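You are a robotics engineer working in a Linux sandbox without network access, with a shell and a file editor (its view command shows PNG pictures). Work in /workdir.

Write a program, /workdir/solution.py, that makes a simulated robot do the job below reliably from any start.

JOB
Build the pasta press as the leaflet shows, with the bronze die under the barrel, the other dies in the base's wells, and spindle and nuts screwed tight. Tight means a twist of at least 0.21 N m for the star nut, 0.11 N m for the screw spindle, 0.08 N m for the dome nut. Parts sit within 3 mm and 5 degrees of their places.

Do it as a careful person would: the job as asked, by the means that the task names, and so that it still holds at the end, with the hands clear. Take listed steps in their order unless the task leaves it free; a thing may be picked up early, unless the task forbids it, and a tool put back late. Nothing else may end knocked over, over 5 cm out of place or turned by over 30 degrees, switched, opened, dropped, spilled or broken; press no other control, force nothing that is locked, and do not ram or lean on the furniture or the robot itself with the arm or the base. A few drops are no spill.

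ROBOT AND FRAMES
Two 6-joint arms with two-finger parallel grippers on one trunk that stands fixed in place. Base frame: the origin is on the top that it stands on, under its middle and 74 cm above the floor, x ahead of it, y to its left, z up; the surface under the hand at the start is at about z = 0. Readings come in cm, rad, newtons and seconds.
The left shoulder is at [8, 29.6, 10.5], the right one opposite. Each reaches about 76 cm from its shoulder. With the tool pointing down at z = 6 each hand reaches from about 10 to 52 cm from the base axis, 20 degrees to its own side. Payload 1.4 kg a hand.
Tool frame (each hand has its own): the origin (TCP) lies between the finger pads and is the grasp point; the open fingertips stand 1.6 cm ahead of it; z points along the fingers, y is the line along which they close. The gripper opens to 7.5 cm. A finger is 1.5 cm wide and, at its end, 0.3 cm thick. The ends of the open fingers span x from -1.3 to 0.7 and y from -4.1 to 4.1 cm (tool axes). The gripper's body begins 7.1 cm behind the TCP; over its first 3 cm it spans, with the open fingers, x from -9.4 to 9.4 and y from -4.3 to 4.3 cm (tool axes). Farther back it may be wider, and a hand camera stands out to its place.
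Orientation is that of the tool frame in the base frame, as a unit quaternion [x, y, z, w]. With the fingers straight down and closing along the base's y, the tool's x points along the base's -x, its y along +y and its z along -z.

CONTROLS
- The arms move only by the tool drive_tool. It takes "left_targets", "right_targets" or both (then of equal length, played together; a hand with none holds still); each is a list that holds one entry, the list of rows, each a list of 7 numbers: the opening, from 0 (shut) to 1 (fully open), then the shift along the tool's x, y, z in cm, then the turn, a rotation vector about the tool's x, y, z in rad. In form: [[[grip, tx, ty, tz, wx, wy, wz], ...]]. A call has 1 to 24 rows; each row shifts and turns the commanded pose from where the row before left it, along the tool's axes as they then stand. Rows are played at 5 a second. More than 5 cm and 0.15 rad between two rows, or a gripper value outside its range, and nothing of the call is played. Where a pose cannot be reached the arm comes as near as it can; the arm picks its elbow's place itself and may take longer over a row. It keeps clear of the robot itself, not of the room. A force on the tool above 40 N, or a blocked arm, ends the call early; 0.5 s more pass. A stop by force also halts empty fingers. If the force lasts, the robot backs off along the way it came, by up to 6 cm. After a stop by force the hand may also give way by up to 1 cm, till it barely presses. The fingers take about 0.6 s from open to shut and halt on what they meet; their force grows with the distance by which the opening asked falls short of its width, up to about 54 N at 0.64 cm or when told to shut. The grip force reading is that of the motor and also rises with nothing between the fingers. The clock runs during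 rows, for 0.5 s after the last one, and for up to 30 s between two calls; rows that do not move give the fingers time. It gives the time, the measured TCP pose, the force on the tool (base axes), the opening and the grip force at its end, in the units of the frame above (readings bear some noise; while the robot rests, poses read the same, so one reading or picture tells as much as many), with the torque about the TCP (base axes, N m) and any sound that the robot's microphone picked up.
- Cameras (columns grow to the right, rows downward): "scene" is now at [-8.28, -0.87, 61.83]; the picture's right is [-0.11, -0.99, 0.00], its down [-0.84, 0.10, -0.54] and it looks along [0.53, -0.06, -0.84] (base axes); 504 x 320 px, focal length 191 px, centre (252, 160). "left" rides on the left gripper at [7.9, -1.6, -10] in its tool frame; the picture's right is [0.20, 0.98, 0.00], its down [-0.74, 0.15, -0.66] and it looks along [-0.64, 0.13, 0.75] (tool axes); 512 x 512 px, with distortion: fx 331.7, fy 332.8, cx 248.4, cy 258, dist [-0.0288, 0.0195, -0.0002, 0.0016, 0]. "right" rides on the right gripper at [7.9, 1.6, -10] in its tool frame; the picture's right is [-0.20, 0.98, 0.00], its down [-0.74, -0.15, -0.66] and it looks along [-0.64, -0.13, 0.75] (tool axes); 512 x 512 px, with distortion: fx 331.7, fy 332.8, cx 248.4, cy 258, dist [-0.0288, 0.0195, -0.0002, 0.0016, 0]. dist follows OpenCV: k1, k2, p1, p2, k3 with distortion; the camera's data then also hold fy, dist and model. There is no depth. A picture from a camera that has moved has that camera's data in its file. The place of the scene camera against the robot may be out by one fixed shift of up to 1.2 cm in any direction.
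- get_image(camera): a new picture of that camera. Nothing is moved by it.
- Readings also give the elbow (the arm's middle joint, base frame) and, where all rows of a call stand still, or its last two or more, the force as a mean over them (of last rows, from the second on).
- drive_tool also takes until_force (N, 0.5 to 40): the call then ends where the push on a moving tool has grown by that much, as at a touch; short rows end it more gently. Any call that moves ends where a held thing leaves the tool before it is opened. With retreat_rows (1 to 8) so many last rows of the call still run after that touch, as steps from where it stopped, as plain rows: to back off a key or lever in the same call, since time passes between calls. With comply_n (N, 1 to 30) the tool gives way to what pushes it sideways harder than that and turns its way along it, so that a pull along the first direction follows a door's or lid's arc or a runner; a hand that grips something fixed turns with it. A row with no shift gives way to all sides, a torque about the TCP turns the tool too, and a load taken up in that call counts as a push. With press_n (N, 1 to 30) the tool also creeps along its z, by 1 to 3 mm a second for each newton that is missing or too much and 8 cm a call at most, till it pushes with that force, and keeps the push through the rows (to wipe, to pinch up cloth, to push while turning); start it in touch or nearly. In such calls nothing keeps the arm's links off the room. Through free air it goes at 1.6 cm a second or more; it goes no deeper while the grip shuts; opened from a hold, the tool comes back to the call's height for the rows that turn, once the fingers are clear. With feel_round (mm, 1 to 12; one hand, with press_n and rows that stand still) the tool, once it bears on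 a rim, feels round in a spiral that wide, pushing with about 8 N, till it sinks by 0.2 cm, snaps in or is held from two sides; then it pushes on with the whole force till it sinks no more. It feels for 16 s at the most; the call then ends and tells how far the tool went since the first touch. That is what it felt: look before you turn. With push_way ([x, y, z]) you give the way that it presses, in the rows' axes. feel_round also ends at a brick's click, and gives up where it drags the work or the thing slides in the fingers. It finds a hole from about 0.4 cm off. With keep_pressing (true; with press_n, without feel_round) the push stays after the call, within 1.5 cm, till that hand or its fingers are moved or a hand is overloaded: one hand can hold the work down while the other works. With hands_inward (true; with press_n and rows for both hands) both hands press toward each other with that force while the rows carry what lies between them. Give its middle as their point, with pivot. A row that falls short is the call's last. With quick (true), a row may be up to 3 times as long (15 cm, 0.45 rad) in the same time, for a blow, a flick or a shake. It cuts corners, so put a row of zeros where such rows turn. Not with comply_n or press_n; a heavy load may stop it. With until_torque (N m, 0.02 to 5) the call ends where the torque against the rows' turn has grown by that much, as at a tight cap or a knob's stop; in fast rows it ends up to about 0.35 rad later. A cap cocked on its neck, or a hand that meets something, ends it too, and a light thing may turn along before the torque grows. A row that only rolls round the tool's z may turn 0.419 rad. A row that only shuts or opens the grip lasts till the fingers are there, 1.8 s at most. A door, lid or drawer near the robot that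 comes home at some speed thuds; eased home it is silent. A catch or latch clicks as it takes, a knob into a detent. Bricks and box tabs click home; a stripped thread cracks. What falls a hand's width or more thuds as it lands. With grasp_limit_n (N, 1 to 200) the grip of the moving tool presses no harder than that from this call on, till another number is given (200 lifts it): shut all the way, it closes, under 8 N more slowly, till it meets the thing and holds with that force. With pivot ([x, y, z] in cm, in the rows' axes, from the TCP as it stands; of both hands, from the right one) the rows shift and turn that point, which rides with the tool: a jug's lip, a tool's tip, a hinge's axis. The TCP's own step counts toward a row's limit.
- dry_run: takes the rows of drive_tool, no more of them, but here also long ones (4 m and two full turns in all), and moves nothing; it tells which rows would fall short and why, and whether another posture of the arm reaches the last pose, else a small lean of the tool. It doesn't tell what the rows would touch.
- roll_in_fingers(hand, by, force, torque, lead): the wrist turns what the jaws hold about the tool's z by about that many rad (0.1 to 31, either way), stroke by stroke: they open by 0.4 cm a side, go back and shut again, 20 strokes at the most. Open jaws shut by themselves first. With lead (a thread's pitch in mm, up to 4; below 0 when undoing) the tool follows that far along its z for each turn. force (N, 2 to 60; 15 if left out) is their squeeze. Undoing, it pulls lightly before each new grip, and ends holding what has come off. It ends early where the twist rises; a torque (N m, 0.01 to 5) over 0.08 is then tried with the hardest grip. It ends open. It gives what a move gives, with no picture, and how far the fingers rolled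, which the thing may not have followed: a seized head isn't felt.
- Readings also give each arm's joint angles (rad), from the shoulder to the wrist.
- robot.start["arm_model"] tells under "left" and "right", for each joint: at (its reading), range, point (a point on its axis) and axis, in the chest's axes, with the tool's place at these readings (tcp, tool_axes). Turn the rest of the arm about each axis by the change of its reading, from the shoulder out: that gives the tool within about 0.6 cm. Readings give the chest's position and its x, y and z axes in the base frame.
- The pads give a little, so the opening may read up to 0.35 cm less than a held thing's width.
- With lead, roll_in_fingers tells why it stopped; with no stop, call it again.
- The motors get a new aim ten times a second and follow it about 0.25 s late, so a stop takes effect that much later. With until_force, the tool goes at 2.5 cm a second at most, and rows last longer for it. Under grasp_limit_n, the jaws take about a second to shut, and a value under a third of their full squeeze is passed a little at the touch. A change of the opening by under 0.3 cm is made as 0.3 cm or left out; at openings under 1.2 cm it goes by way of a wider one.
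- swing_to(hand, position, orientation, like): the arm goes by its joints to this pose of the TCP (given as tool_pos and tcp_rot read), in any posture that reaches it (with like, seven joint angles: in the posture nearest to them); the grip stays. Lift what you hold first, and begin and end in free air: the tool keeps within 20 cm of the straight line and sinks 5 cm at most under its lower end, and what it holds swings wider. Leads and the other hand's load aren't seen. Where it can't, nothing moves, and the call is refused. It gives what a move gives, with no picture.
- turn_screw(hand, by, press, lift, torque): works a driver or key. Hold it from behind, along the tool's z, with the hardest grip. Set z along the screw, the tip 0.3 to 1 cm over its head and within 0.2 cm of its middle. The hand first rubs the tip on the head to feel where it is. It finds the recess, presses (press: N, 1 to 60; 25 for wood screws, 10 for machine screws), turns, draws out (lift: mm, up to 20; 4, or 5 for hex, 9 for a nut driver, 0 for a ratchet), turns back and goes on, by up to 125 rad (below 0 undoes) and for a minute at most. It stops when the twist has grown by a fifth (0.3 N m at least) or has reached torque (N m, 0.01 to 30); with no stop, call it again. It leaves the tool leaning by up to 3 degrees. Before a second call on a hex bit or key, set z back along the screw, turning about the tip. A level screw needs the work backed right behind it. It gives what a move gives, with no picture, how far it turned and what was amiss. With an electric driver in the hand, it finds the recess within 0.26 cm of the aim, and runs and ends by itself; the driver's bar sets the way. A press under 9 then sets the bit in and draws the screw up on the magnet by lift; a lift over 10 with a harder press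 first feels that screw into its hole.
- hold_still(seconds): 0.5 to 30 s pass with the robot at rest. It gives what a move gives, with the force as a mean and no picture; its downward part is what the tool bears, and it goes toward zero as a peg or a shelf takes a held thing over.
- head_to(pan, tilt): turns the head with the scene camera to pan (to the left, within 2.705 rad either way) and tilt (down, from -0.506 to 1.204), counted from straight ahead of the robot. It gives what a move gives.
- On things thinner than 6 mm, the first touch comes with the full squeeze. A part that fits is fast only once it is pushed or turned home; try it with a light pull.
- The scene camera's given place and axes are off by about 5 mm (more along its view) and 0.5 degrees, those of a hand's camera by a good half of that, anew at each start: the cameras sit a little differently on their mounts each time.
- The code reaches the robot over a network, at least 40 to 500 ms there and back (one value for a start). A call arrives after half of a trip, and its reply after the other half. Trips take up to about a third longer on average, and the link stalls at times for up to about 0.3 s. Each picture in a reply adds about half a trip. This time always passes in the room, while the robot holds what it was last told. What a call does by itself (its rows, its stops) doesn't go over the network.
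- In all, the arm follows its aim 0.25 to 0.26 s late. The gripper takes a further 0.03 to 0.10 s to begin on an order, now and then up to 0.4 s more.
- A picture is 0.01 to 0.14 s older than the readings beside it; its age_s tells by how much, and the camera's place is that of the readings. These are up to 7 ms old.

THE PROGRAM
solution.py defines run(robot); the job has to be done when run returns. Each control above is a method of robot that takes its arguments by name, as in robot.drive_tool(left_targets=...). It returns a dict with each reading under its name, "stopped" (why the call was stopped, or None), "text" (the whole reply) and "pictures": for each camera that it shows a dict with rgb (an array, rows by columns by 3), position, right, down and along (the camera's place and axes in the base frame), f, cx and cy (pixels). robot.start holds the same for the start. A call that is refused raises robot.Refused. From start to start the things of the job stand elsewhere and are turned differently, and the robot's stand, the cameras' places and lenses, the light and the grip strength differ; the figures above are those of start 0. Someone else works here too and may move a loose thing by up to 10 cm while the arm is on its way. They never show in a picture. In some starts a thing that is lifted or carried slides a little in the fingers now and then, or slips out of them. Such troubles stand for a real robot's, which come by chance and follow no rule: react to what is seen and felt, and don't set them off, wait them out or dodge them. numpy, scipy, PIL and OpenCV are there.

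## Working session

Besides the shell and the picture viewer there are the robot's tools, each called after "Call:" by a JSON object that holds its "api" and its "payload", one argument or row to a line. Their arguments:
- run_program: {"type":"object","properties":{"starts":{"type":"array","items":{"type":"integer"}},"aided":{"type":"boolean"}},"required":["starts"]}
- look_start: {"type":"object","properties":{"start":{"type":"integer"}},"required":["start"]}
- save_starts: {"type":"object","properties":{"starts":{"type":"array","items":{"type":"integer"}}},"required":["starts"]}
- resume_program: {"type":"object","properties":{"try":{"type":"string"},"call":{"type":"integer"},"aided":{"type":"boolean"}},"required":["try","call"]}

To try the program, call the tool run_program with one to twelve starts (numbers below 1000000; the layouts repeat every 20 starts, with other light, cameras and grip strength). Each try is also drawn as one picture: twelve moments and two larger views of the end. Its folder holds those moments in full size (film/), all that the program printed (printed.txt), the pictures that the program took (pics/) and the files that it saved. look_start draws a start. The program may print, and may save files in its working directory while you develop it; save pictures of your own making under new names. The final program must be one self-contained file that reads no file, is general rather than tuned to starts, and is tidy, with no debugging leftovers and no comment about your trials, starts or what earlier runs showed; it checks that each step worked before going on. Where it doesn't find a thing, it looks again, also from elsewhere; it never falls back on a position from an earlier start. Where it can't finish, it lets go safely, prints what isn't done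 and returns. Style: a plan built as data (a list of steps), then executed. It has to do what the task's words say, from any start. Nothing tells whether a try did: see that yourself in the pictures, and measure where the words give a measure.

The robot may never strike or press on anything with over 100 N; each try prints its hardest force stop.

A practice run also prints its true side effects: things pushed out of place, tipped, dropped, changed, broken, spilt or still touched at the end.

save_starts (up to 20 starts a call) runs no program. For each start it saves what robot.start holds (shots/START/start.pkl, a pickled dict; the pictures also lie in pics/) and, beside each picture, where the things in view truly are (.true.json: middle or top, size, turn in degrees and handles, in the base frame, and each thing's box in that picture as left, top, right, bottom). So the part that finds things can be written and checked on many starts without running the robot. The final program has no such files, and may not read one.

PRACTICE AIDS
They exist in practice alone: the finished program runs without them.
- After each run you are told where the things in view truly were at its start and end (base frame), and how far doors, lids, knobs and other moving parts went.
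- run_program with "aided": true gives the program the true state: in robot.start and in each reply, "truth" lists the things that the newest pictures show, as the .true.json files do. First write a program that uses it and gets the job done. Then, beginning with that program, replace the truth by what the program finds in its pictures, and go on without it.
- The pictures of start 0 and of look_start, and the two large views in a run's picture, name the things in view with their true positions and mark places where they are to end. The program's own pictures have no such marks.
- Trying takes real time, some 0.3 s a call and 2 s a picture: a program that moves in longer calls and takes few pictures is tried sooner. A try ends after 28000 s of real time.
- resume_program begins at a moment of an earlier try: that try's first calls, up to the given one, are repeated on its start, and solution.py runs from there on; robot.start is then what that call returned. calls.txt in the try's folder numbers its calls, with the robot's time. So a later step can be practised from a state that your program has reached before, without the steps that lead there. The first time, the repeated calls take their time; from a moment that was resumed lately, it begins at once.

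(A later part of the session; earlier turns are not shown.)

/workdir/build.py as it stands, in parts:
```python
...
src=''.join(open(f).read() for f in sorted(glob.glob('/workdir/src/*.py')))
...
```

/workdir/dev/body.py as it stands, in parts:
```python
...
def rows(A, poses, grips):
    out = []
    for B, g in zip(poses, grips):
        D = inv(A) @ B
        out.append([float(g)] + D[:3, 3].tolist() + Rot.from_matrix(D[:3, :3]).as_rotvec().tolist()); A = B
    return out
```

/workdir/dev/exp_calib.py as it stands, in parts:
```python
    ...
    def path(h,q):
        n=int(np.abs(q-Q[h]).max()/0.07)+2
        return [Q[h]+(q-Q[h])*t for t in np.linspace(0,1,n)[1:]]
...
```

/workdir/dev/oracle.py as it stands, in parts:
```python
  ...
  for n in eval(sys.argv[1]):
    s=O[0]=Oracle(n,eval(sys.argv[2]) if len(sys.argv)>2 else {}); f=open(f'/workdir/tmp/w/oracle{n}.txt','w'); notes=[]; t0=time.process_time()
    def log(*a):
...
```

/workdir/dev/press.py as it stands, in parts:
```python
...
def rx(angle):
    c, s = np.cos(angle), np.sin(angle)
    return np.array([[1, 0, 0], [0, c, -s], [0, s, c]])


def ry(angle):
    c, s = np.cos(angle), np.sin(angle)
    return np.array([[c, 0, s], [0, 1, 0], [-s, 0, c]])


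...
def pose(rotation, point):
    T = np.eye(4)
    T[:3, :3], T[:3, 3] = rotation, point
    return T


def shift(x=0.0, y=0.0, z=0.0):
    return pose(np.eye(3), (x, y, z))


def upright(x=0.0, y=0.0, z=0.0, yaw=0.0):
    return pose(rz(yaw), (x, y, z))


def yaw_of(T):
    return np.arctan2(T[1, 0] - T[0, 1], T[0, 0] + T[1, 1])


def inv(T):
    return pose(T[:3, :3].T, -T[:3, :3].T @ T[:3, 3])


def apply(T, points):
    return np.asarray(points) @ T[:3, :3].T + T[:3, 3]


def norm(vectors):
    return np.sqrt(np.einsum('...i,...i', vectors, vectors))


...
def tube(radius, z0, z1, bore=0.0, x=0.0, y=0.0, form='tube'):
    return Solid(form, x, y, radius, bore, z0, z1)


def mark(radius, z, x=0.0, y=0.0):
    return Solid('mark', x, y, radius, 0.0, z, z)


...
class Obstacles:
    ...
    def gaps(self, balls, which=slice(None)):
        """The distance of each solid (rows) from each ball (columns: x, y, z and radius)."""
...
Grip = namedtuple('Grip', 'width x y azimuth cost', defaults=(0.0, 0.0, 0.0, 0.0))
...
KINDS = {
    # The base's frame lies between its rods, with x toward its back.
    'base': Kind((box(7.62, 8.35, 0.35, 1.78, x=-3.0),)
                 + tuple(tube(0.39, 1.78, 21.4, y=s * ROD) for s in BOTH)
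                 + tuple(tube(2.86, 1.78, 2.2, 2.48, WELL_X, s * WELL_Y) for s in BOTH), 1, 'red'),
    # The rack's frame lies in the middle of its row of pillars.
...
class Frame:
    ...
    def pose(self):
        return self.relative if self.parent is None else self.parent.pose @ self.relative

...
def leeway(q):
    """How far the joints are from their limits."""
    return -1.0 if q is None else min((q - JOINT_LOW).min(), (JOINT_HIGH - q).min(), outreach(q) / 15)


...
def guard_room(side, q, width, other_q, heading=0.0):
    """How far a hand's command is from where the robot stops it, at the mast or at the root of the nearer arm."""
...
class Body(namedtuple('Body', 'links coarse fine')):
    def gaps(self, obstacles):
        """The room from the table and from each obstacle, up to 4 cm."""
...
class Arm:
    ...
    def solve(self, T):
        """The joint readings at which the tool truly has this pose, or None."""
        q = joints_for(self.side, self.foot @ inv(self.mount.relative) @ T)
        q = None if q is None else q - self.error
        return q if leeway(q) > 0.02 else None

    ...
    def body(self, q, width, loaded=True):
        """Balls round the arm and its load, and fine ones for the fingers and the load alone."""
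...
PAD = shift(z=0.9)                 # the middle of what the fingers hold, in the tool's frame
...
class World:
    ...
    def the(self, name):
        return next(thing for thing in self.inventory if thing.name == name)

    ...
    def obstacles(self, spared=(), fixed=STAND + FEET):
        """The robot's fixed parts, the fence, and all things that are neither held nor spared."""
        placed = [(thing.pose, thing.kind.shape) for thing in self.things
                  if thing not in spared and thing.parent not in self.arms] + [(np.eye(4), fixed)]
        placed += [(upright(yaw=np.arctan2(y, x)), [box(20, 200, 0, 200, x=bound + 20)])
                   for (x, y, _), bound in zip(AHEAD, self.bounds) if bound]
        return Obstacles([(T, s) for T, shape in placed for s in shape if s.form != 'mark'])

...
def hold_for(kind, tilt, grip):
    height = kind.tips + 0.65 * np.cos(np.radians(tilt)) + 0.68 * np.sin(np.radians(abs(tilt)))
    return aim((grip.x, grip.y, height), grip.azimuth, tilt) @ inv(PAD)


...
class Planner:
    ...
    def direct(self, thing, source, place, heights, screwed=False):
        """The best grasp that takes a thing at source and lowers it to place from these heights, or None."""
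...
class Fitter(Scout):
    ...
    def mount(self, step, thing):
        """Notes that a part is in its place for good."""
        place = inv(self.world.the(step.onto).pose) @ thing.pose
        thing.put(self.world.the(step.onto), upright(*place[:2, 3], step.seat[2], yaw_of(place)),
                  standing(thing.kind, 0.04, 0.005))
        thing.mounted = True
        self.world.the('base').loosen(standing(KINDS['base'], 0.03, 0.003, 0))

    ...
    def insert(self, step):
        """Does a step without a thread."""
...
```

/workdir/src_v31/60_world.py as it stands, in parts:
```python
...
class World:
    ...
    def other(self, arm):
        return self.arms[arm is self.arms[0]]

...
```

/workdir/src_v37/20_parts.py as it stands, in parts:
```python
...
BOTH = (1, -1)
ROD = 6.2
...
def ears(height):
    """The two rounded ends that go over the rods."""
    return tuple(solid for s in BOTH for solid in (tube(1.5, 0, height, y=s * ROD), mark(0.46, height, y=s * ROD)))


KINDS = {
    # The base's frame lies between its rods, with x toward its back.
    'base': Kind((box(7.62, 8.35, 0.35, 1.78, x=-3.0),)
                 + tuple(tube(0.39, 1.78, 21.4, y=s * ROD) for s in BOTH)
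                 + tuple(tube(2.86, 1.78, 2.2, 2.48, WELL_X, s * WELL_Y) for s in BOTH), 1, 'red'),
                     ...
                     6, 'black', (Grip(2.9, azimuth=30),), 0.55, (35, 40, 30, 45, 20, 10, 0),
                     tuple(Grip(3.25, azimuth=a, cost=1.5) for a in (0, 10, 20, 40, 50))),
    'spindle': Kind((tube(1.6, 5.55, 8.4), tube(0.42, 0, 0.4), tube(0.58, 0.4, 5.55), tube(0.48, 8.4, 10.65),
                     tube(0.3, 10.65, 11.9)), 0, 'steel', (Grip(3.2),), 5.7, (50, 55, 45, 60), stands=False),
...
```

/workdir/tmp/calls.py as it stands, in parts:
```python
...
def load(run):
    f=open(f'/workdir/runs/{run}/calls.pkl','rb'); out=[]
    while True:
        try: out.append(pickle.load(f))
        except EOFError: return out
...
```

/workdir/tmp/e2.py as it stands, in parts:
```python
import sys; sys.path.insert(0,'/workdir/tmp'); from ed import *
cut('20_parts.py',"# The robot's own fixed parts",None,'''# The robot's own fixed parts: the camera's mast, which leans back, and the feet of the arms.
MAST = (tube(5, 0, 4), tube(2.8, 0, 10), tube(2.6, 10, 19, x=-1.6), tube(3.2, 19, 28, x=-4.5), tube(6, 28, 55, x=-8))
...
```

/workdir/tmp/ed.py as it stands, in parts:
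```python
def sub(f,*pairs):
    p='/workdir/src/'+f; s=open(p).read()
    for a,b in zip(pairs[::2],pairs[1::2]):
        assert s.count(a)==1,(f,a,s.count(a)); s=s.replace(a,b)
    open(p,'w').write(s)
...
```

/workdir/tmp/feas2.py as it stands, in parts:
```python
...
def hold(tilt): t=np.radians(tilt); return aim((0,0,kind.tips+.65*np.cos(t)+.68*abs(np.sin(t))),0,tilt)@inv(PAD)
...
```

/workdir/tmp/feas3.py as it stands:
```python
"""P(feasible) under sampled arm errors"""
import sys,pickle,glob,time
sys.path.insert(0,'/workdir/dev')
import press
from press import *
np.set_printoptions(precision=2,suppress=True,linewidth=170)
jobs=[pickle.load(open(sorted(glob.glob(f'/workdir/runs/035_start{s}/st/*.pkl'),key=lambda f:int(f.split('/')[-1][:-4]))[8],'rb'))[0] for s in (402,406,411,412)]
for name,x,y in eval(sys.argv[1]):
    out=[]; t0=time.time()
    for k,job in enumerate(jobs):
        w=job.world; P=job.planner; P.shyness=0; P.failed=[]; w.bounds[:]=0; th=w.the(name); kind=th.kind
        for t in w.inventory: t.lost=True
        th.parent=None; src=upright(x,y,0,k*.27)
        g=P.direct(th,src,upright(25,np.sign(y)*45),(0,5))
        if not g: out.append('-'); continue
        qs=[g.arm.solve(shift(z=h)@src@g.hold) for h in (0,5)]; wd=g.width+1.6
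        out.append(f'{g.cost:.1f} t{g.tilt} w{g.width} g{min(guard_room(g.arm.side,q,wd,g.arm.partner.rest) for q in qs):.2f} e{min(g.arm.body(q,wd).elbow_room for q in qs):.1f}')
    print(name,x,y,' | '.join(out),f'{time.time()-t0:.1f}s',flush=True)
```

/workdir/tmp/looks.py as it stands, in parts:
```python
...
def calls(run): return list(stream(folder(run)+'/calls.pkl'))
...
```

```bash
cd /workdir; python3 - <<'E'
import os,glob,subprocess,collections
R=collections.defaultdict(list)
for d in sorted(glob.glob('runs/*')):
    try:
        n=sum(1 for _ in open(d+'/calls.txt')); p=len(glob.glob(d+'/pics/*.png'))
        b=os.stat(d+'/solution.py').st_mtime; e=os.stat(d+'/printed.txt').st_mtime
        R[d[5:8]].append((d[9:],n,p,round((e-b)/60)))
    except Exception as x: pass
for k,v in R.items(): print(k,v)
E
cat > tmp/why4.py <<'E'
import sys,pickle
sys.path.insert(0,'/workdir/dev')
import press
from press import *
np.set_printoptions(precision=2,suppress=True,linewidth=170)
job,tag=pickle.load(open('/workdir/runs/041_start548/st/31.pkl','rb'))
w=job.world; P=job.planner; kind=KINDS['star nut']; w.bounds[:]=0; obst=w.obstacles(w.things); arm=w.arms[0]
x,y=map(float,sys.argv[1:3]); rows=[]
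for lean in (0,-10,-20,-30):
  for tilt in (-45,-40,-30,-20,-10):
    for az in range(-40,90,10):
      for off,up in ((0,0),(0,.5),(.7,0),(.7,.4)):
        tool=upright(x,y,up,np.radians(az))@shift(off)@pose(rx(np.radians(lean)),(0,0,1.3))@shift(z=-1.3)@hold_for(kind,tilt,Grip(2.9))
        rs=[]
        for h in (0,5):
            q=arm.solve(shift(z=h)@tool)
            if q is None: break
            b=arm.body(q,4.6,False); rs.append([leeway(q),b.gaps(obst).min(),b.elbow_room,guard_room(arm.side,q,4.6,arm.partner.rest)])
        else:
            r=np.array(rs); rows.append((min(r[:,1].min(),r[:,3].min()+.3,r[:,2].min()+.2,r[:,0].min()*5),lean,tilt,az,(off,up),r))
rows.sort(key=lambda r:-r[0])
for lean in (0,-10,-20,-30):
  for off in ((0,0),(0,.5),(.7,0),(.7,.4)):
    for r in [r for r in rows if r[1]==lean and r[4]==off][:2]: print(f'{r[0]:.2f} lean {r[1]} tilt {r[2]} az {r[3]} off {r[4]}',r[5][0],r[5][1])
E
time OMP_NUM_THREADS=1 python3 tmp/why4.py 12.1 36.2
```

```text
003 [('start1', 17, 10, 1)]
004 [('start1', 113, 4, 4)]
005 [('start1', 51, 23, 2), ('start21', 51, 23, 1), ('start41', 51, 23, 2)]
006 [('start41', 17, 11, 0)]
007 [('start41', 42, 17, 1)]
008 [('start1', 103, 50, 6), ('start13', 102, 50, 6), ('start21', 103, 50, 5), ('start40', 55, 28, 4), ('start6', 103, 50, 6), ('start9', 58, 28, 3)]
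009 [('start21', 48, 3, 1), ('start6', 48, 3, 1)]
010 [('start21', 63, 3, 3)]
011 [('start100', 6, 4, 0), ('start101', 6, 4, 0), ('start102', 6, 4, 0), ('start103', 6, 4, 0), ('start104', 6, 4, 0), ('start105', 6, 4, 0), ('start106', 6, 4, 0), ('start107', 6, 4, 0), ('start108', 6, 4, 0), ('start109', 6, 4, 0)]
012 [('start100', 33, 14, 1)]
013 [('start101', 52, 22, 3), ('start121', 53, 22, 3)]
014 [('start101', 88, 3, 2)]
015 [('start101', 88, 3, 0)]
016 [('start101', 26, 2, 1)]
017 [('start101', 78, 3, 0), ('start102', 71, 3, 0), ('start104', 74, 3, 0)]
018 [('start101', 16, 0, 0)]
019 [('start101', 160, 52, 10)]
020 [('start101', 478, 117, 27)]
021 [('start101', 599, 29, 0)]
022 [('start101', 551, 18, 0)]
023 [('start101', 609, 20, 0)]
024 [('start101', 750, 93, 0)]
025 [('start120', 21, 9, 3), ('start126', 21, 10, 3), ('start132', 23, 10, 3)]
026 [('start130', 21, 10, 3), ('start133', 24, 10, 3)]
027 [('start140', 360, 170, 20), ('start142', 719, 279, 47), ('start146', 296, 125, 20), ('start153', 816, 265, 93)]
028 [('start140', 174, 3, 0)]
029 [('start143', 568, 186, 73), ('start149', 52, 19, 6), ('start157', 126, 42, 13), ('start166', 461, 160, 62)]
030 [('start149', 236, 3, 1)]
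031 [('start162', 631, 158, 90), ('start168', 734, 283, 105), ('start169', 97, 36, 10), ('start177', 647, 256, 82)]
032 [('start200', 1152, 271, 164), ('start208', 1271, 285, 179), ('start209', 1045, 238, 138), ('start217', 831, 219, 113)]
033 [('start300', 64, 22, 6), ('start303', 34, 13, 3), ('start309', 113, 22, 8), ('start317', 62, 21, 5)]
034 [('start300', 81, 24, 7), ('start309', 104, 29, 9), ('start317', 100, 28, 8)]
035 [('start402', 1006, 240, 97), ('start406', 910, 237, 94), ('start411', 922, 233, 91), ('start412', 985, 249, 104)]
036 [('start503', 540, 171, 41), ('start513', 948, 245, 90), ('start517', 934, 235, 89), ('start519', 919, 236, 84)]
037 [('start503', 6, 4, 0), ('start523', 6, 4, 0), ('start528', 7, 4, 0), ('start537', 7, 4, 0)]
038 [('start503', 41, 15, 4), ('start523', 28, 10, 3), ('start528', 58, 18, 4), ('start537', 54, 17, 4)]
039 [('start523', 224, 3, 3)]
040 [('start503', 38, 15, 4), ('start523', 55, 16, 5), ('start528', 96, 29, 7), ('start543', 68, 25, 5)]
041 [('start503', 39, 15, 5), ('start528', 66, 21, 5), ('start543', 42, 16, 4), ('start548', 70, 23, 6)]
042 [('start601', 937, 235, 69), ('start603', 952, 239, 72), ('start610', 925, 239, 64), ('start614', 583, 188, 41)]
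-0.13 lean 0 tilt -40 az 30 off (0, 0) [ 0.31  0.31  0.03 -0.43] [ 0.09  0.36  0.07 -0.35]
-0.17 lean 0 tilt -40 az 40 off (0, 0) [ 0.3   0.09  0.12 -0.47] [ 0.09  0.09  0.15 -0.46]
-0.16 lean 0 tilt -40 az 30 off (0, 0.5) [ 0.28  0.36  0.03 -0.46] [ 0.07  0.52  0.11 -0.3 ]
-0.17 lean 0 tilt -40 az 40 off (0, 0.5) [ 0.28  0.09  0.11 -0.47] [ 0.07  0.32  0.18 -0.27]
0.31 lean 0 tilt -40 az 30 off (0.7, 0) [0.3  0.31 0.19 0.07] [0.09 0.97 0.21 0.06]
0.31 lean 0 tilt -40 az 40 off (0.7, 0) [0.29 0.31 0.28 0.06] [0.08 0.62 0.29 0.07]
0.34 lean 0 tilt -40 az 30 off (0.7, 0.4) [0.28 0.71 0.19 0.04] [0.07 1.02 0.24 0.09]
0.33 lean 0 tilt -40 az 40 off (0.7, 0.4) [0.27 0.62 0.29 0.06] [0.07 0.69 0.32 0.09]
-0.48 lean -10 tilt -40 az 50 off (0, 0) [ 0.29 -0.48  0.12 -0.54] [ 0.08 -0.11  0.14 -0.53]
-0.48 lean -10 tilt -40 az 40 off (0, 0) [ 0.29 -0.48  0.16 -0.41] [ 0.08  0.1   0.19 -0.4 ]
0.02 lean -10 tilt -40 az 30 off (0, 0.5) [ 0.27  0.02  0.24 -0.21] [ 0.06  0.37  0.3  -0.2 ]
0.02 lean -10 tilt -40 az 20 off (0, 0.5) [ 0.27  0.02  0.33 -0.28] [ 0.06  0.71  0.4  -0.13]
-0.16 lean -10 tilt -30 az 0 off (0.7, 0) [ 0.36 -0.02  0.75 -0.46] [ 0.13  2.01  1.16 -0.4 ]
-0.39 lean -10 tilt -30 az 30 off (0.7, 0) [ 0.35 -0.02  0.11 -0.69] [ 0.13  1.02  0.23 -0.24]
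-0.08 lean -10 tilt -40 az 0 off (0.7, 0.4) [ 0.29 -0.08  0.87 -0.08] [ 0.07  1.99  1.11 -0.37]
-0.08 lean -10 tilt -40 az 20 off (0.7, 0.4) [ 0.27 -0.08  0.46  0.19] [0.06 1.37 0.5  0.22]
-0.42 lean -20 tilt -10 az 20 off (0, 0) [ 0.4  -0.42  0.47 -0.35] [ 0.17  0.9   1.21 -0.48]
-0.42 lean -20 tilt -20 az 20 off (0, 0) [ 0.37 -0.42  0.82 -0.46] [ 0.14  0.86  1.47 -0.2 ]
0.07 lean -20 tilt -30 az 20 off (0, 0.5) [ 0.29  0.07  1.11 -0.  ] [ 0.07  0.79  1.41 -0.23]
-0.14 lean -20 tilt -20 az 20 off (0, 0.5) [ 0.34  0.08  0.95 -0.44] [ 0.11  0.86  1.46 -0.42]
-0.42 lean -20 tilt -10 az 20 off (0.7, 0) [ 0.41 -0.42  0.46 -0.61] [ 0.18  1.55  1.18 -0.06]
-0.42 lean -20 tilt -10 az 10 off (0.7, 0) [ 0.4  -0.42  1.51  0.21] [ 0.17  2.    1.72 -0.39]
-0.02 lean -20 tilt -20 az 10 off (0.7, 0.4) [ 0.34 -0.02  1.93  0.57] [ 0.11  1.91  1.59 -0.32]
-0.03 lean -20 tilt -30 az 40 off (0.7, 0.4) [ 0.3  -0.03  0.32 -0.28] [0.09 0.76 0.41 0.01]
-0.78 lean -30 tilt -10 az -30 off (0, 0) [ 0.3  -0.78  1.11 -0.47] [ 0.07  0.75  0.02 -0.99]
-0.78 lean -30 tilt -10 az -40 off (0, 0) [ 0.3  -0.78  0.77 -0.44] [ 0.06  0.64  0.   -0.96]
-0.28 lean -30 tilt -10 az 30 off (0, 0.5) [ 0.34 -0.28  0.99 -0.43] [ 0.11  0.45  1.57 -0.18]
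-0.28 lean -30 tilt -10 az 20 off (0, 0.5) [ 0.33 -0.28  2.21  0.2 ] [ 0.1   0.9   1.64 -0.36]
-0.78 lean -30 tilt -10 az -20 off (0.7, 0) [ 0.31 -0.78  1.9  -0.12] [ 0.08  1.36  0.25 -1.03]
-0.78 lean -30 tilt -10 az 10 off (0.7, 0) [ 0.34 -0.78  3.13  0.79] [ 0.11  2.05  1.68 -0.21]
-0.38 lean -30 tilt -10 az 20 off (0.7, 0.4) [ 0.34 -0.38  2.16  0.9 ] [0.11 1.54 2.3  0.29]
-0.38 lean -30 tilt -10 az 10 off (0.7, 0.4) [ 0.32 -0.38  3.09  0.66] [ 0.09  2.05  1.59 -0.21]
real	0m3.185s
user	0m3.111s
sys	0m0.060s
```

```bash
cd /workdir; python3 - <<'E'
import sys; sys.path.insert(0,'/workdir/tmp')
from ed import *
sub('20_parts.py','''    return tuple(solid for s in BOTH for solid in (tube(1.5, 0, height, y=s * ROD), mark(0.46, height, y=s * ROD)))
''','''    return tuple(solid for s in BOTH for solid in (tube(1.5, 0, height, y=s * ROD), mark(0.46, height, y=s * ROD)))


def off_centre(width, offset, azimuths, cost):
    """Grips beyond the middle of a thing, for where it stands too close to an arm's foot for any other."""
    return tuple(Grip(width, offset * np.cos(np.radians(a)), offset * np.sin(np.radians(a)), a, cost) for a in azimuths)
''')
sub('20_parts.py','''tuple(Grip(3.25, azimuth=a, cost=1.5) for a in (0, 10, 20, 40, 50))),''',
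'''tuple(Grip(3.25, azimuth=a, cost=1.5) for a in (0, 10, 20, 40, 50))
                     + off_centre(2.9, 0.6, (30, 20, 40, 10, 50), 3.0) + off_centre(2.9, 0.95, (30, 20, 40), 4.0)),''')
E
python3 build.py; sed -i 's/ w{g.width} g/ w{g.width} o{norm((g.hold@PAD)[:2,3]):.1f} g/' tmp/feas3.py
time OMP_NUM_THREADS=1 python3 tmp/feas3.py "[('star nut',12.1,36.2),('star nut',12.1,30),('star nut',12.1,25),('star nut',12.5,33),('star nut',13.5,33),('star nut',12.1,39),('star nut',15,30),('star nut',12.1,-36.2)]"; grep -h NUT runs/04[01]*/log.txt
```

```text
star nut 12.1 36.2 9.8 t-40 w2.9 o0.6 g0.46 e0.3 | - | 13.5 t-40 w2.9 o0.9 g-0.15 e0.1 | 11.3 t-40 w2.9 o1.0 g0.14 e0.3 2.2s
star nut 12.1 30 - | - | - | - 1.8s
star nut 12.1 25 11.0 t-40 w2.9 o0.6 g-0.17 e0.4 | 13.4 t-40 w2.9 o0.6 g-0.41 e0.3 | 8.8 t-40 w2.9 o0.9 g-0.31 e0.5 | 10.4 t-40 w2.9 o0.6 g0.03 e0.3 2.5s
star nut 12.5 33 12.4 t-40 w2.9 o0.9 g-0.03 e0.3 | - | - | 11.3 t-40 w2.9 o0.6 g-0.34 e0.5 2.0s
star nut 13.5 33 5.3 t-40 w3.25 o0.0 g0.16 e0.8 | - | 10.5 t-40 w2.9 o1.0 g-0.19 e0.7 | 6.8 t-40 w2.9 o0.6 g-0.08 e1.1 2.2s
star nut 12.1 39 2.8 t-40 w2.9 o0.0 g0.70 e0.8 | 5.1 t-30 w3.25 o0.0 g0.28 e0.7 | 2.1 t-30 w2.9 o0.0 g0.44 e0.6 | 2.9 t-40 w2.9 o0.0 g0.52 e0.8 2.5s
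star nut 15 30 2.2 t-40 w2.9 o0.0 g0.60 e0.9 | 7.5 t-40 w2.9 o0.6 g-0.22 e0.7 | 5.6 t-40 w3.25 o0.0 g-0.20 e0.7 | 4.0 t-40 w3.25 o0.0 g0.38 e1.0 2.7s
star nut 12.1 -36.2 9.2 t-40 w2.9 o0.0 g0.01 e0.1 | 11.3 t-40 w2.9 o0.9 g0.21 e0.1 | 9.9 t-40 w2.9 o0.6 g0.41 e0.2 | 15.6 t-30 w2.9 o0.9 g-0.27 e0.3 2.2s
  27   95.5 NUT star nut [11.69 38.26 -0.  ]
  27  103.1 NUT star nut [11.49 38.41 -0.  ]
  51  161.9 NUT star nut [11.76 39.48 -0.  ]
  55  169.3 NUT dome nut [ 16.36 -20.44  -0.  ]
  27   97.3 NUT star nut [11.64 38.34 -0.  ]
  29   92.3 NUT star nut [11.53 39.51 -0.  ]
  28   97.9 NUT star nut [12.91 38.16 -0.  ]
  31  103.0 NUT star nut [11.75 39.24 -0.  ]
real	0m18.548s
user	0m18.464s
sys	0m0.060s
```

```bash
cd /workdir; python3 build.py exp_foot
```

```text
(no output)
```

Call:
{"api": "run_program", "payload": {
  "starts": [614,634,654,604],
  "aided": true
}}

```text
start 614: the program ran to its end; ended at 153 s after 48 calls; force stops 0; side effects: pp nut is still touched; picture: runs/043_start614/film.png
truly, at the start (base frame, cm): press base middle [29.8, 10.0, 10.8], turned -89.0 degrees; short pillar middle [42.7, 36.5, 3.6], turned -59.0 degrees; long pillar middle [39.9, 41.2, 5.6], turned -59.0 degrees; brass washer middle [34.6, 38.0, 1.8], turned -59.0 degrees; short pillar middle [48.4, 27.1, 3.6], turned -59.0 degrees; long pillar middle [45.5, 31.8, 5.6], turned -59.0 degrees; brass washer middle [37.4, 33.3, 1.8], turned -59.0 degrees; die plate middle [17.7, -9.9, 0.7], turned -69.0 degrees; crosshead bar middle [16.6, 24.3, 1.1], turned -95.0 degrees; bronze die middle [34.4, -5.1, 0.7], turned -71.0 degrees; white die middle [37.8, -12.6, 0.7], turned -77.0 degrees; brass barrel middle [35.4, -20.2, 3.1], turned -86.0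 degrees; nylon piston middle [23.5, -25.2, 2.5], turned -79.0 degrees; hand wheel middle [37.5, -32.7, 1.2], turned -99.0 degrees; screw spindle middle [41.3, 26.1, 6.8], turned -59.0 degrees; dome nut middle [25.2, -34.4, 1.0], turned -89.0 degrees
truly, at the end (base frame, cm): press base middle [29.8, 10.0, 10.8], turned -89.0 degrees; short pillar middle [42.7, 36.5, 3.6], turned -59.0 degrees; long pillar middle [39.9, 41.2, 5.6], turned -59.0 degrees; brass washer middle [34.6, 38.0, 1.8], turned -59.0 degrees; short pillar middle [48.4, 27.1, 3.6], turned -59.0 degrees; long pillar middle [45.5, 31.8, 5.6], turned -59.0 degrees; brass washer middle [37.4, 33.3, 1.8], turned -59.0 degrees; die plate middle [17.7, -9.9, 0.7], turned -69.0 degrees; crosshead bar middle [16.6, 24.3, 1.1], turned -95.0 degrees; bronze die middle [34.4, -5.1, 0.7], turned -71.0 degrees; white die middle [37.8, -12.6, 0.7], turned -77.0 degrees; steel die middle [29.6, 50.5, 0.7], turned -100.0 degrees; brass barrel middle [35.4, -20.2, 3.1], turned -86.0 degrees; nylon piston middle [23.5, -25.2, 2.5], turned -79.0 degrees; hand wheel middle [37.5, -32.7, 1.2], turned -99.0 degrees; star nut middle [21.6, 42.7, 25.0], turned 91.0 degrees
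held left 2.79
real 240 cpu 44

start 634: the program ran to its end; ended at 164 s after 52 calls; force stops 0; side effects: pp nut is still touched; picture: runs/043_start634/film.png
truly, at the start (base frame, cm): press base middle [29.8, 10.0, 10.8], turned -89.0 degrees; short pillar middle [42.7, 36.5, 3.6], turned -59.0 degrees; long pillar middle [39.9, 41.2, 5.6], turned -59.0 degrees; brass washer middle [34.6, 38.0, 1.8], turned -59.0 degrees; short pillar middle [48.4, 27.1, 3.6], turned -59.0 degrees; long pillar middle [45.5, 31.8, 5.6], turned -59.0 degrees; brass washer middle [37.4, 33.3, 1.8], turned -59.0 degrees; die plate middle [17.7, -9.9, 0.7], turned -69.0 degrees; crosshead bar middle [16.6, 24.3, 1.1], turned -95.0 degrees; bronze die middle [34.4, -5.1, 0.7], turned -71.0 degrees; white die middle [37.8, -12.6, 0.7], turned -77.0 degrees; brass barrel middle [35.4, -20.2, 3.1], turned -86.0 degrees; nylon piston middle [23.5, -25.2, 2.5], turned -79.0 degrees; hand wheel middle [37.5, -32.7, 1.2], turned -99.0 degrees; screw spindle middle [41.3, 26.1, 6.8], turned -59.0 degrees; dome nut middle [25.2, -34.4, 1.0], turned -89.0 degrees
truly, at the end (base frame, cm): press base middle [29.8, 10.0, 10.8], turned -89.0 degrees; short pillar middle [42.7, 36.5, 3.6], turned -59.0 degrees; long pillar middle [39.9, 41.2, 5.6], turned -59.0 degrees; short pillar middle [48.4, 27.1, 3.6], turned -59.0 degrees; long pillar middle [45.5, 31.8, 5.6], turned -59.0 degrees; die plate middle [17.7, -9.9, 0.7], turned -69.0 degrees; crosshead bar middle [16.6, 24.3, 1.1], turned -95.0 degrees; bronze die middle [34.4, -5.1, 0.7], turned -71.0 degrees; white die middle [37.8, -12.6, 0.7], turned -77.0 degrees; steel die middle [29.6, 50.5,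 0.7], turned -100.0 degrees; brass barrel middle [35.4, -20.2, 3.1], turned -86.0 degrees; nylon piston middle [23.5, -25.2, 2.5], turned -79.0 degrees; hand wheel middle [37.5, -32.7, 1.2], turned -99.0 degrees; star nut middle [22.2, 43.6, 25.5], turned 92.0 degrees; star nut middle [19.8, 40.9, 1.0], turned -77.0 degrees; screw spindle middle [41.3, 26.1, 6.8], turned -59.0 degrees
held left 2.77
real 258 cpu 47

start 654: the program ran to its end; ended at 172 s after 60 calls; force stops 0; side effects: pp nut is still touched; picture: runs/043_start654/film.png
truly, at the start (base frame, cm): press base middle [29.8, 10.0, 10.8], turned -89.0 degrees; short pillar middle [42.7, 36.5, 3.6], turned -59.0 degrees; long pillar middle [39.9, 41.2, 5.6], turned -59.0 degrees; brass washer middle [34.6, 38.0, 1.8], turned -59.0 degrees; short pillar middle [48.4, 27.1, 3.6], turned -59.0 degrees; long pillar middle [45.5, 31.8, 5.6], turned -59.0 degrees; brass washer middle [37.4, 33.3, 1.8], turned -59.0 degrees; die plate middle [17.7, -9.9, 0.7], turned -69.0 degrees; crosshead bar middle [16.6, 24.3, 1.1], turned -95.0 degrees; bronze die middle [34.4, -5.1, 0.7], turned -71.0 degrees; white die middle [37.8, -12.6, 0.7], turned -77.0 degrees; brass barrel middle [35.4, -20.2, 3.1], turned -86.0 degrees; nylon piston middle [23.5, -25.2, 2.5], turned -79.0 degrees; hand wheel middle [37.5, -32.7, 1.2], turned -99.0 degrees; screw spindle middle [41.3, 26.1, 6.8], turned -59.0 degrees; dome nut middle [25.2, -34.4, 1.0], turned -89.0 degrees
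truly, at the end (base frame, cm): press base middle [29.8, 10.0, 10.8], turned -89.0 degrees; short pillar middle [42.7, 36.5, 3.6], turned -59.0 degrees; long pillar middle [39.9, 41.2, 5.6], turned -59.0 degrees; brass washer middle [34.6, 38.0, 1.8], turned -59.0 degrees; short pillar middle [48.4, 27.1, 3.6], turned -59.0 degrees; long pillar middle [45.5, 31.8, 5.6], turned -59.0 degrees; brass washer middle [37.4, 33.3, 1.8], turned -59.0 degrees; die plate middle [17.7, -9.9, 0.7], turned -69.0 degrees; crosshead bar middle [16.6, 24.3, 1.1], turned -95.0 degrees; bronze die middle [34.4, -5.1, 0.7], turned -71.0 degrees; white die middle [37.8, -12.6, 0.7], turned -77.0 degrees; steel die middle [29.6, 50.5, 0.7], turned -100.0 degrees; brass barrel middle [30.9, -14.2, 3.1], turned -88.0 degrees; nylon piston middle [23.5, -25.2, 2.5], turned -79.0 degrees; hand wheel middle [37.5, -32.7, 1.2], turned -99.0 degrees; star nut middle [22.0, 43.0, 25.3], turned 91.0 degrees
held left 2.77
real 261 cpu 47

start 604: the program ran to its end; ended at 100 s after 34 calls; force stops 0; side effects: pp nut is still touched; picture: runs/043_start604/film.png
truly, at the start (base frame, cm): press base middle [30.0, 9.5, 10.8], turned -82.0 degrees; short pillar middle [42.5, 37.9, 3.6], turned -54.0 degrees; long pillar middle [39.2, 42.3, 5.6], turned -54.0 degrees; brass washer middle [34.2, 38.6, 1.8], turned -54.0 degrees; short pillar middle [49.0, 29.0, 3.6], turned -54.0 degrees; long pillar middle [45.7, 33.4, 5.6], turned -54.0 degrees; brass washer middle [37.5, 34.2, 1.8], turned -54.0 degrees; die plate middle [24.8, -10.5, 0.7], turned -106.0 degrees; crosshead bar middle [15.0, 17.3, 1.1], turned -81.0 degrees; bronze die middle [42.1, -5.7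, 0.7], turned -82.0 degrees; white die middle [38.3, -13.7, 0.7], turned -71.0 degrees; brass barrel middle [35.8, -22.0, 3.1], turned -79.0 degrees; nylon piston middle [17.4, -24.5, 2.5], turned -102.0 degrees; hand wheel middle [34.2, -36.4, 1.2], turned -72.0 degrees; star nut middle [23.3, 51.2, 1.0], turned -105.0 degrees; screw spindle middle [42.1, 27.4, 6.8], turned -54.0 degrees
truly, at the end (base frame, cm): press base middle [30.0, 9.5, 10.8], turned -82.0 degrees; short pillar middle [42.5, 37.9, 3.6], turned -54.0 degrees; long pillar middle [39.2, 42.3, 5.6], turned -54.0 degrees; brass washer middle [34.2, 38.6, 1.8], turned -54.0 degrees; short pillar middle [49.0, 29.0, 3.6], turned -54.0 degrees; long pillar middle [45.7, 33.4, 5.6], turned -54.0 degrees; die plate middle [24.8, -10.5, 0.7], turned -106.0 degrees; crosshead bar middle [15.0, 17.3, 1.1], turned -81.0 degrees; bronze die middle [42.1, -5.7, 0.7], turned -82.0 degrees; white die middle [38.3, -13.7, 0.7], turned -71.0 degrees; steel die middle [29.7, 50.5, 0.7], turned -87.0 degrees; brass barrel middle [35.8, -22.0, 3.1], turned -79.0 degrees; nylon piston middle [17.4, -24.5, 2.5], turned -102.0 degrees; hand wheel middle [34.2, -36.4, 1.2], turned -72.0 degrees; star nut middle [23.2, 41.1, 23.8], turned -151.0 degrees; star nut middle [23.3, 51.2, 1.0], turned -105.0 degrees
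held left 2.79
real 146 cpu 24
```

```bash
cd /workdir; cp tmp/solution_v37.py solution.py; for s in 614 634 654 604; do echo == $s; grep -v "approach\|option\|sight\|slack\|found\|travel" runs/043_start$s/log.txt | cut -c1-200; done
```

```text
== 614
   6   17.1    look scene 
   8   38.5    look left rack 0.78 d10.6; steel die 0.60 d10.8; star nut 0.84 d12.1; washer 0.72 d10.6
  10   43.3    look left rack 0.67 d8.3; crosshead 0.96 d9.3; star nut 0.79 d10.1; spindle 0.73 d8.9; washer 0.85 d8.9; washer 0.72 d8.7; long pillar 0.71 d8.1
  12   48.6    look left rack 0.86 d1.8; base 0.81 d3.0; crosshead 0.99 d2.1; barrel 0.83 d2.0; white die 0.70 d2.5; bronze die 0.91 d1.8; leaflet 1.00 d1.8
  16   58.8    look right wheel 0.74 d20.6; piston 0.77 d21.7; dome nut 0.85 d21.9
  18   64.0    look right die plate 0.95 d10.4; wheel 0.95 d10.1; barrel 0.86 d10.1; piston 0.81 d9.5; white die 0.64 d9.6; bronze die 0.80 d10.5
  20   69.9    look right rack 0.85 d3.9; base 0.85 d4.1; die plate 0.94 d4.0; white die 0.78 d4.0; bronze die 0.90 d4.1; spindle 0.84 d3.9; short pillar 0.88 d3.9
  22   78.0 SAVED 0 real 116 cpu 22
  22   78.0 NUT star nut [13.27 35.86  0.  ]
  22   78.0 grasp left 14.03 -30 True
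  24  101.7    look left crosshead 0.89 d1.9; star nut 0.85 d1.8; star nut 0.90 d1.8
  27  104.9    look left crosshead 0.91 d0.7; star nut 0.87 d0.6
  29  108.8 gripped 2.79 off [-1.2 0.7 0.1 mm -0.0 -0.3 -0.0 deg]
  33  120.8    look left base 0.90 d4.9; star nut 0.86 d2.9
  36  125.5     truth star nut [45.1  4.3  1.6] -> [45.   4.4  1. ] tilt 0
  37  125.5    look left base 0.96 d1.9; star nut 0.77 d2.2
  37  125.5 grasp left 1.34 35 False
  40  136.4    look left base 0.98 d3.1; leaflet 0.97 d3.6; star nut 0.70 d2.8
  43  139.6    look left base 0.92 d0.6; leaflet 0.97 d0.6; star nut 0.75 d0.5
  45  144.1 gripped 2.79 off [1.1 0.2 1.1 mm 0.0 0.2 -0.1 deg]
== 634
   6   16.7    look scene 
   9   38.6    look left rack 0.76 d9.0; steel die 0.55 d9.0; star nut 0.85 d10.6; washer 0.67 d8.9
  11   43.0    look left rack 0.59 d8.2; crosshead 0.92 d8.5; star nut 0.77 d9.6; spindle 0.62 d8.6; washer 0.83 d8.2; washer 0.73 d8.2; short pillar 0.73 d7.8; long pillar 0.72 d7.8
  14   56.8    look left base 0.80 d4.0; die plate 0.92 d4.1; barrel 0.77 d5.3; white die 0.70 d4.6; leaflet 0.96 d3.6
  19   71.9    look right wheel 0.82 d12.0; piston 0.79 d14.0; dome nut 0.83 d11.6
  21   77.0    look right base 0.53 d6.7; die plate 0.88 d7.8; wheel 0.92 d6.3; barrel 0.93 d7.3; piston 0.89 d6.0; white die 0.81 d7.3; bronze die 0.93 d7.4; dome nut 0.88 d5.7
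  23   81.5    look right rack 0.89 d3.7; base 0.92 d4.1; spindle 0.85 d3.7; washer 0.83 d3.8; washer 0.93 d3.7; short pillar 0.98 d3.8; short pillar 0.97 d3.5; leaflet 0.99 d4.6
  24   87.7 SAVED 0 real 127 cpu 26
  24   87.7 NUT star nut [12.88 35.94  0.  ]
  24   87.7 grasp left 14.21 -30 True
  26  110.7    look left crosshead 0.84 d1.4; star nut 0.74 d1.4; star nut 0.88 d1.5
  29  113.6    look left crosshead 0.88 d0.6; star nut 0.85 d0.6
  32  119.5 gripped 2.77 off [-1.1 0.4 0.0 mm -0.1 -0.3 0.0 deg]
  36  129.7    look left base 0.86 d1.7; leaflet 1.00 d3.0; star nut 0.72 d1.3
  40  134.1    look left base 0.92 d1.5; star nut 0.71 d1.2
  40  134.1 grasp left 1.41 35 False
  43  145.7    look left base 0.95 d1.7; leaflet 1.00 d2.2; star nut 0.67 d2.3
  46  148.7    look left base 0.93 d0.5; leaflet 1.00 d0.7; star nut 0.69 d0.3
  49  155.5 gripped 2.77 off [-0.7 0.7 -0.4 mm -0.2 -0.0 0.1 deg]
== 654
   6   16.8    look scene 
   8   37.8    look left rack 0.78 d13.5; steel die 0.72 d13.7; star nut 0.84 d14.9; long pillar 0.76 d14.1
  11   42.6    look left rack 0.75 d5.5; base 0.92 d6.6; spindle 0.71 d5.5; washer 0.88 d5.8; washer 0.86 d5.5; long pillar 0.96 d5.9; long pillar 0.93 d4.8
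  14   50.6    look left base 0.86 d3.8; die plate 0.96 d3.2; crosshead 0.95 d3.0; wheel 0.79 d4.3; barrel 0.86 d3.4; white die 0.72 d4.1; bronze die 0.94 d4.2; leaflet 0.91 d2.5
  18   63.5    look right wheel 0.77 d17.2; piston 0.80 d17.3; dome nut 0.84 d18.5
  19   69.0     truth barrel [ 35.4 -20.2   3.1] -> [ 30.9 -14.2   3.1] tilt 0
  20   69.0    look right base 0.95 d6.9; die plate 0.87 d6.8; wheel 0.96 d6.0; barrel 0.10 d6.2; piston 0.86 d5.3; white die 0.65 d6.0; bronze die 0.91 d6.8
  20   69.0 forget barrel
  24   78.9    look right rack 0.90 d2.8; base 0.79 d2.9; short pillar 0.97 d2.8
  27   88.5    look scene rack 0.89 d0.3; base 0.84 d0.3; die plate 0.86 d0.4; crosshead 0.92 d0.4; wheel 0.84 d0.6; barrel 0.91 d0.4; piston 0.81 d0.5; white die 0.93 d0.4; steel die 0.95 d0.4; bronz
  27   88.5 search ['star nut'] [12. 46.  0.]
  29   93.3    look left crosshead 0.95 d0.4; steel die 0.80 d0.6; star nut 0.81 d0.8
  29   93.3 SAVED 0 real 134 cpu 26
  29   93.3 NUT star nut [12.64 36.4  -0.  ]
  29   93.3 grasp left 14.42 -30 True
  31  117.2    look left crosshead 0.91 d0.7; star nut 0.83 d0.7; star nut 0.90 d0.6
  34  120.2    look left crosshead 0.91 d0.6; star nut 0.86 d0.6
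  37  126.2 gripped 2.80 off [0.8 -0.2 0.3 mm 0.1 -0.2 0.0 deg]
  41  136.6    look left base 0.86 d4.4; leaflet 1.00 d4.9; star nut 0.85 d2.4
  45  140.9    look left base 0.94 d1.0; star nut 0.78 d1.4
  45  140.9 grasp left 1.46 35 False
  49  150.9    look left base 0.98 d0.3; leaflet 1.00 d0.4; star nut 0.75 d1.2
  52  153.9    look left base 0.94 d0.8; leaflet 1.00 d1.0; star nut 0.75 d0.5
  56  162.9 gripped 2.77 off [0.9 -0.5 0.2 mm 0.2 -0.1 -0.1 deg]
== 604
   6   16.7    look scene 
   8   37.4    look left rack 0.75 d20.7; steel die 0.77 d20.1; star nut 0.93 d20.9; washer 0.79 d20.9; washer 0.73 d20.6; long pillar 0.85 d20.8
  11   42.5    look left rack 0.76 d5.9; base 0.95 d6.9; steel die 0.55 d5.7; washer 0.86 d5.9; washer 0.88 d6.2; long pillar 0.93 d5.8; long pillar 0.91 d6.2
  13   49.0    look left base 0.88 d2.6; die plate 0.95 d2.9; crosshead 0.95 d3.6; white die 0.68 d3.1; bronze die 0.93 d3.3; leaflet 0.99 d5.1
  18   62.7    look right wheel 0.68 d11.0; barrel 0.75 d11.9; piston 0.64 d13.0
  20   67.2    look right base 0.63 d6.5; die plate 0.87 d6.2; barrel 0.81 d5.9; white die 0.68 d6.2; bronze die 0.75 d6.1; dome nut 0.75 d6.0; leaflet 0.98 d5.3
  22   72.8    look right rack 0.83 d4.8; base 0.81 d4.4; crosshead 0.89 d4.4; washer 0.58 d4.8; short pillar 0.92 d4.4; leaflet 0.95 d3.9
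  24   82.3 SAVED 0 real 124 cpu 23
  24   82.3 NUT star nut [15.72 42.37 -0.  ]
  24   82.3 grasp left 2.21 30 False
  27   87.6    look left star nut 0.91 d3.1
  30   90.3    look left star nut 0.92 d0.8
  32   93.8 gripped 2.79 off [-0.3 -0.2 -0.4 mm 0.2 0.0 0.1 deg]
```

View /workdir/runs/043_start614/film.png

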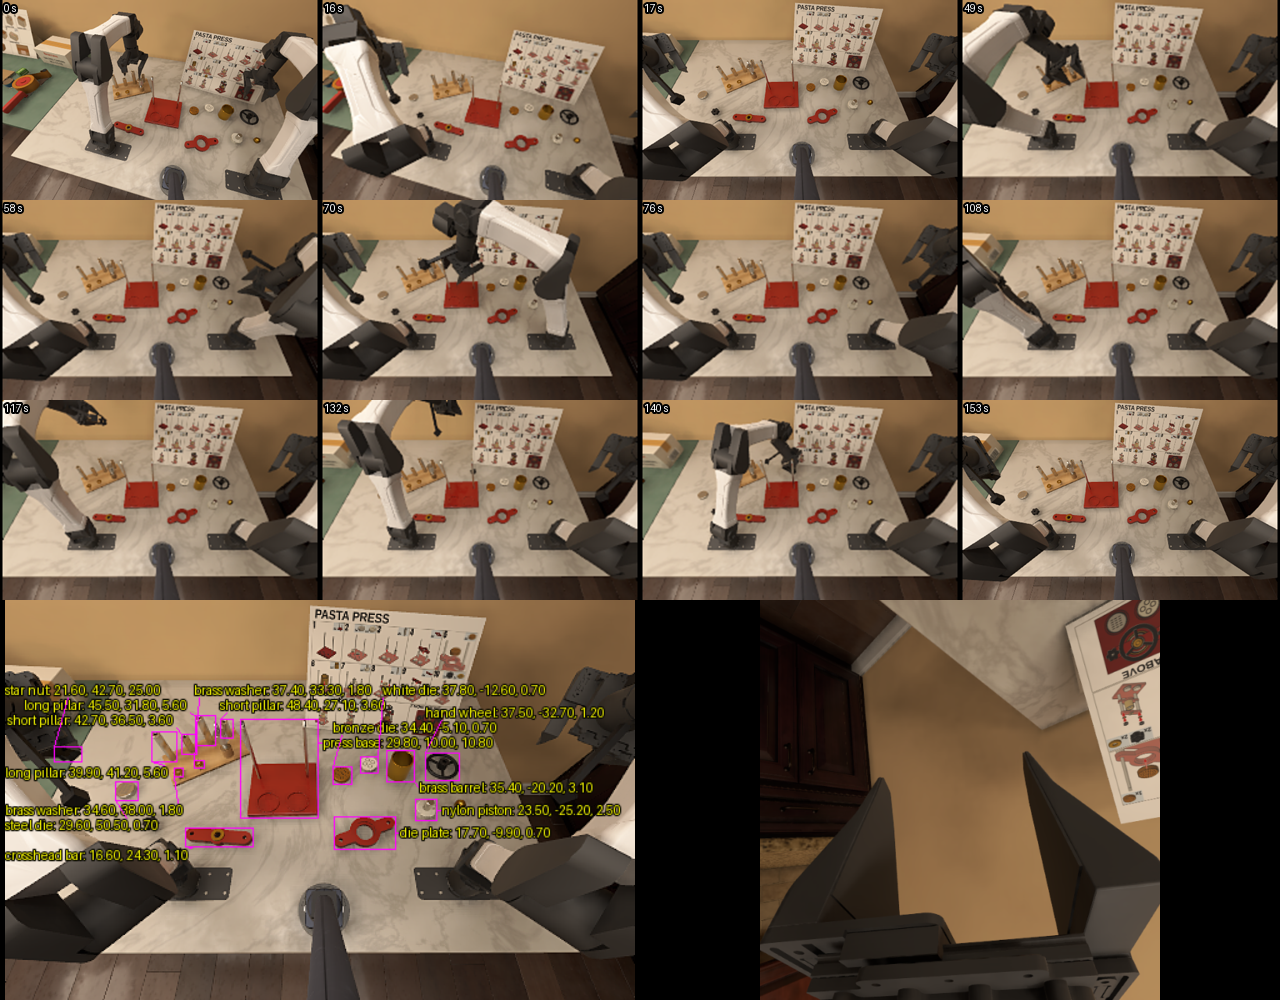

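```bash
cd /workdir; python3 build.py; cat > tmp/feas4.py <<'E'
"""best margins for a star nut near the left foot, under the arm errors of earlier runs"""
import sys,pickle,glob,time,os
sys.path.insert(0,'/workdir/dev')
import press
from press import *
np.set_printoptions(precision=2,suppress=True,linewidth=170)
jobs=[]
for d in sorted(glob.glob('/workdir/runs/03[3458]_*')+glob.glob('/workdir/runs/04[0134]_*')):
    fs=sorted(glob.glob(d+'/st/*.pkl'),key=lambda f:int(f.split('/')[-1][:-4]))
    if fs and d[-3:] not in [n for n,_ in jobs]:
        try: jobs.append((d[-3:],pickle.load(open(fs[min(8,len(fs)-1)],'rb'))[0]))
        except Exception as e: print(d,e)
x,y=map(float,sys.argv[1:3])
for n,job in jobs:
    if n in('614','634','654'): print(n,[ (t.pose[:2,3],round(np.degrees(yaw_of(t.pose))%60)) for t in job.world.things if t.name=='star nut'], job.world.arms[0].mount.relative[:3,3])
yaw=float(sys.argv[3])
for n,job in jobs:
    w=job.world; P=job.planner; P.shyness=0; P.failed=[]; w.bounds[:]=0; th=w.the('star nut'); th.kind=KINDS['star nut']
    for t in w.inventory: t.lost=True
    m=w.arms[0].mount.relative; p=apply(m@inv(w.arms[0].foot@pose(ry(-0.01),(0,0,-0.25))),np.array([x,y,0.]))
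    th.parent=None; src=upright(p[0],p[1],0,np.radians(yaw)); t0=time.time()
    g=P.direct(th,src,upright(25,np.sign(y)*45),(0,5))
    if not g: print(n,p[:2],w.arms[0].offsets.values*1e3,'-'); continue
    qs=[g.arm.solve(shift(z=h)@src@g.hold) for h in (0,5)]; wd=g.width+1.6
    print(n,p[:2],w.arms[0].offsets.values*1e3,f'{g.cost:.1f} t{g.tilt} w{g.width} o{norm((g.hold@PAD)[:2,3]):.1f} g{min(guard_room(g.arm.side,q,wd,g.arm.partner.rest) for q in qs):.2f} e{min(g.arm.body(q,wd).elbow_room for q in qs):.1f} {time.time()-t0:.1f}s',flush=True)
E
time OMP_NUM_THREADS=1 python3 tmp/feas4.py 12.1 36.2 0
```

```text
/workdir/runs/038_start503 Ran out of input
/workdir/runs/038_start523 Ran out of input
/workdir/runs/038_start528 Ran out of input
/workdir/runs/038_start537 Ran out of input
614 [(array([21.04, 40.52]), 13), (array([13.27, 35.86]), 9)] [ 6.48 29.58 10.31]
634 [(array([20.69, 40.53]), 12), (array([12.88, 35.94]), 9)] [ 5.97 29.74 10.39]
654 [(array([20.32, 41.09]), 12), (array([12.64, 36.4 ]), 10)] [ 5.85 30.11 10.23]
Traceback (most recent call last):
  File "/workdir/tmp/feas4.py", line 18, in <module>
    w=job.world; P=job.planner; P.shyness=0; P.failed=[]; w.bounds[:]=0; th=w.the('star nut'); th.kind=KINDS['star nut']
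                                                                                               ^^^^^^^
AttributeError: property 'kind' of 'Thing' object has no setter

real	0m0.449s
user	0m0.354s
sys	0m0.079s
```

```bash
cd /workdir; sed -i "s/; th.kind=KINDS\['star nut'\]//" tmp/feas4.py; time OMP_NUM_THREADS=1 python3 tmp/feas4.py 12.8 36.25 9.5
```

```text
/workdir/runs/038_start503 Ran out of input
/workdir/runs/038_start523 Ran out of input
/workdir/runs/038_start528 Ran out of input
/workdir/runs/038_start537 Ran out of input
614 [(array([21.04, 40.52]), 13), (array([13.27, 35.86]), 9)] [ 6.48 29.58 10.31]
634 [(array([20.69, 40.53]), 12), (array([12.88, 35.94]), 9)] [ 5.97 29.74 10.39]
654 [(array([20.32, 41.09]), 12), (array([12.64, 36.4 ]), 10)] [ 5.85 30.11 10.23]
402 [13.07 35.7 ] [18.85 -3.01  5.43 -1.67 30.77 -4.6 ] 5.3 t-40 w2.9 o0.6 g1.02 e0.8 0.8s
406 [14.6  36.48] [ -8.18  -9.23   5.71  57.54 -40.8   27.1 ] 4.3 t-40 w3.25 o0.0 g0.21 e0.8 0.7s
411 [13.58 36.15] [  3.36  -0.25  -2.67  35.84 -20.98  35.81] 5.6 t-40 w2.9 o0.6 g0.85 e0.8 0.7s
412 [12.73 35.87] [  6.48   0.44  -3.19 -21.98  18.71 -84.28] 9.5 t-30 w2.9 o0.6 g0.45 e0.5 0.6s
503 [11.57 36.24] [  6.69   2.71 -14.34 -38.43   9.09 -42.59] 16.5 t-30 w2.9 o1.0 g-0.30 e0.3 0.5s
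523 [11.5  36.38] [ 15.25   6.25 -15.39 -34.34  10.86 -32.47] -
528 [13.31 36.16] [ 6.62 -1.04 -7.69  5.38 35.77 -6.3 ] 5.3 t-40 w2.9 o0.6 g0.79 e0.7 0.7s
543 [12.8  36.11] [  5.98   1.54 -12.74 -34.7    9.96 -41.37] 13.7 t-30 w2.9 o1.0 g-0.20 e0.4 0.5s
548 [13.35 35.87] [ 14.2    7.72 -10.85   2.85  35.48  -4.62] 5.4 t-40 w2.9 o0.6 g0.75 e0.7 0.7s
604 [14.92 36.52] [ -9.01   6.54  -0.23  55.58 -60.14   1.83] 5.3 t-40 w2.9 o0.6 g0.93 e0.8 0.8s
614 [13.36 35.89] [ 11.55   6.51  -8.3  -25.75  30.28   4.82] 12.2 t-30 w2.9 o1.0 g-0.05 e0.4 0.6s
634 [12.82 36.  ] [ 24.54   6.82 -10.91 -26.4   35.32  10.67] 13.1 t-30 w2.9 o1.0 g-0.15 e0.4 0.6s
654 [12.7  36.33] [ 16.71   1.71  -8.66 -27.54  37.53   7.63] 13.2 t-30 w2.9 o1.0 g-0.15 e0.4 0.6s
real	0m8.667s
user	0m8.626s
sys	0m0.036s
```

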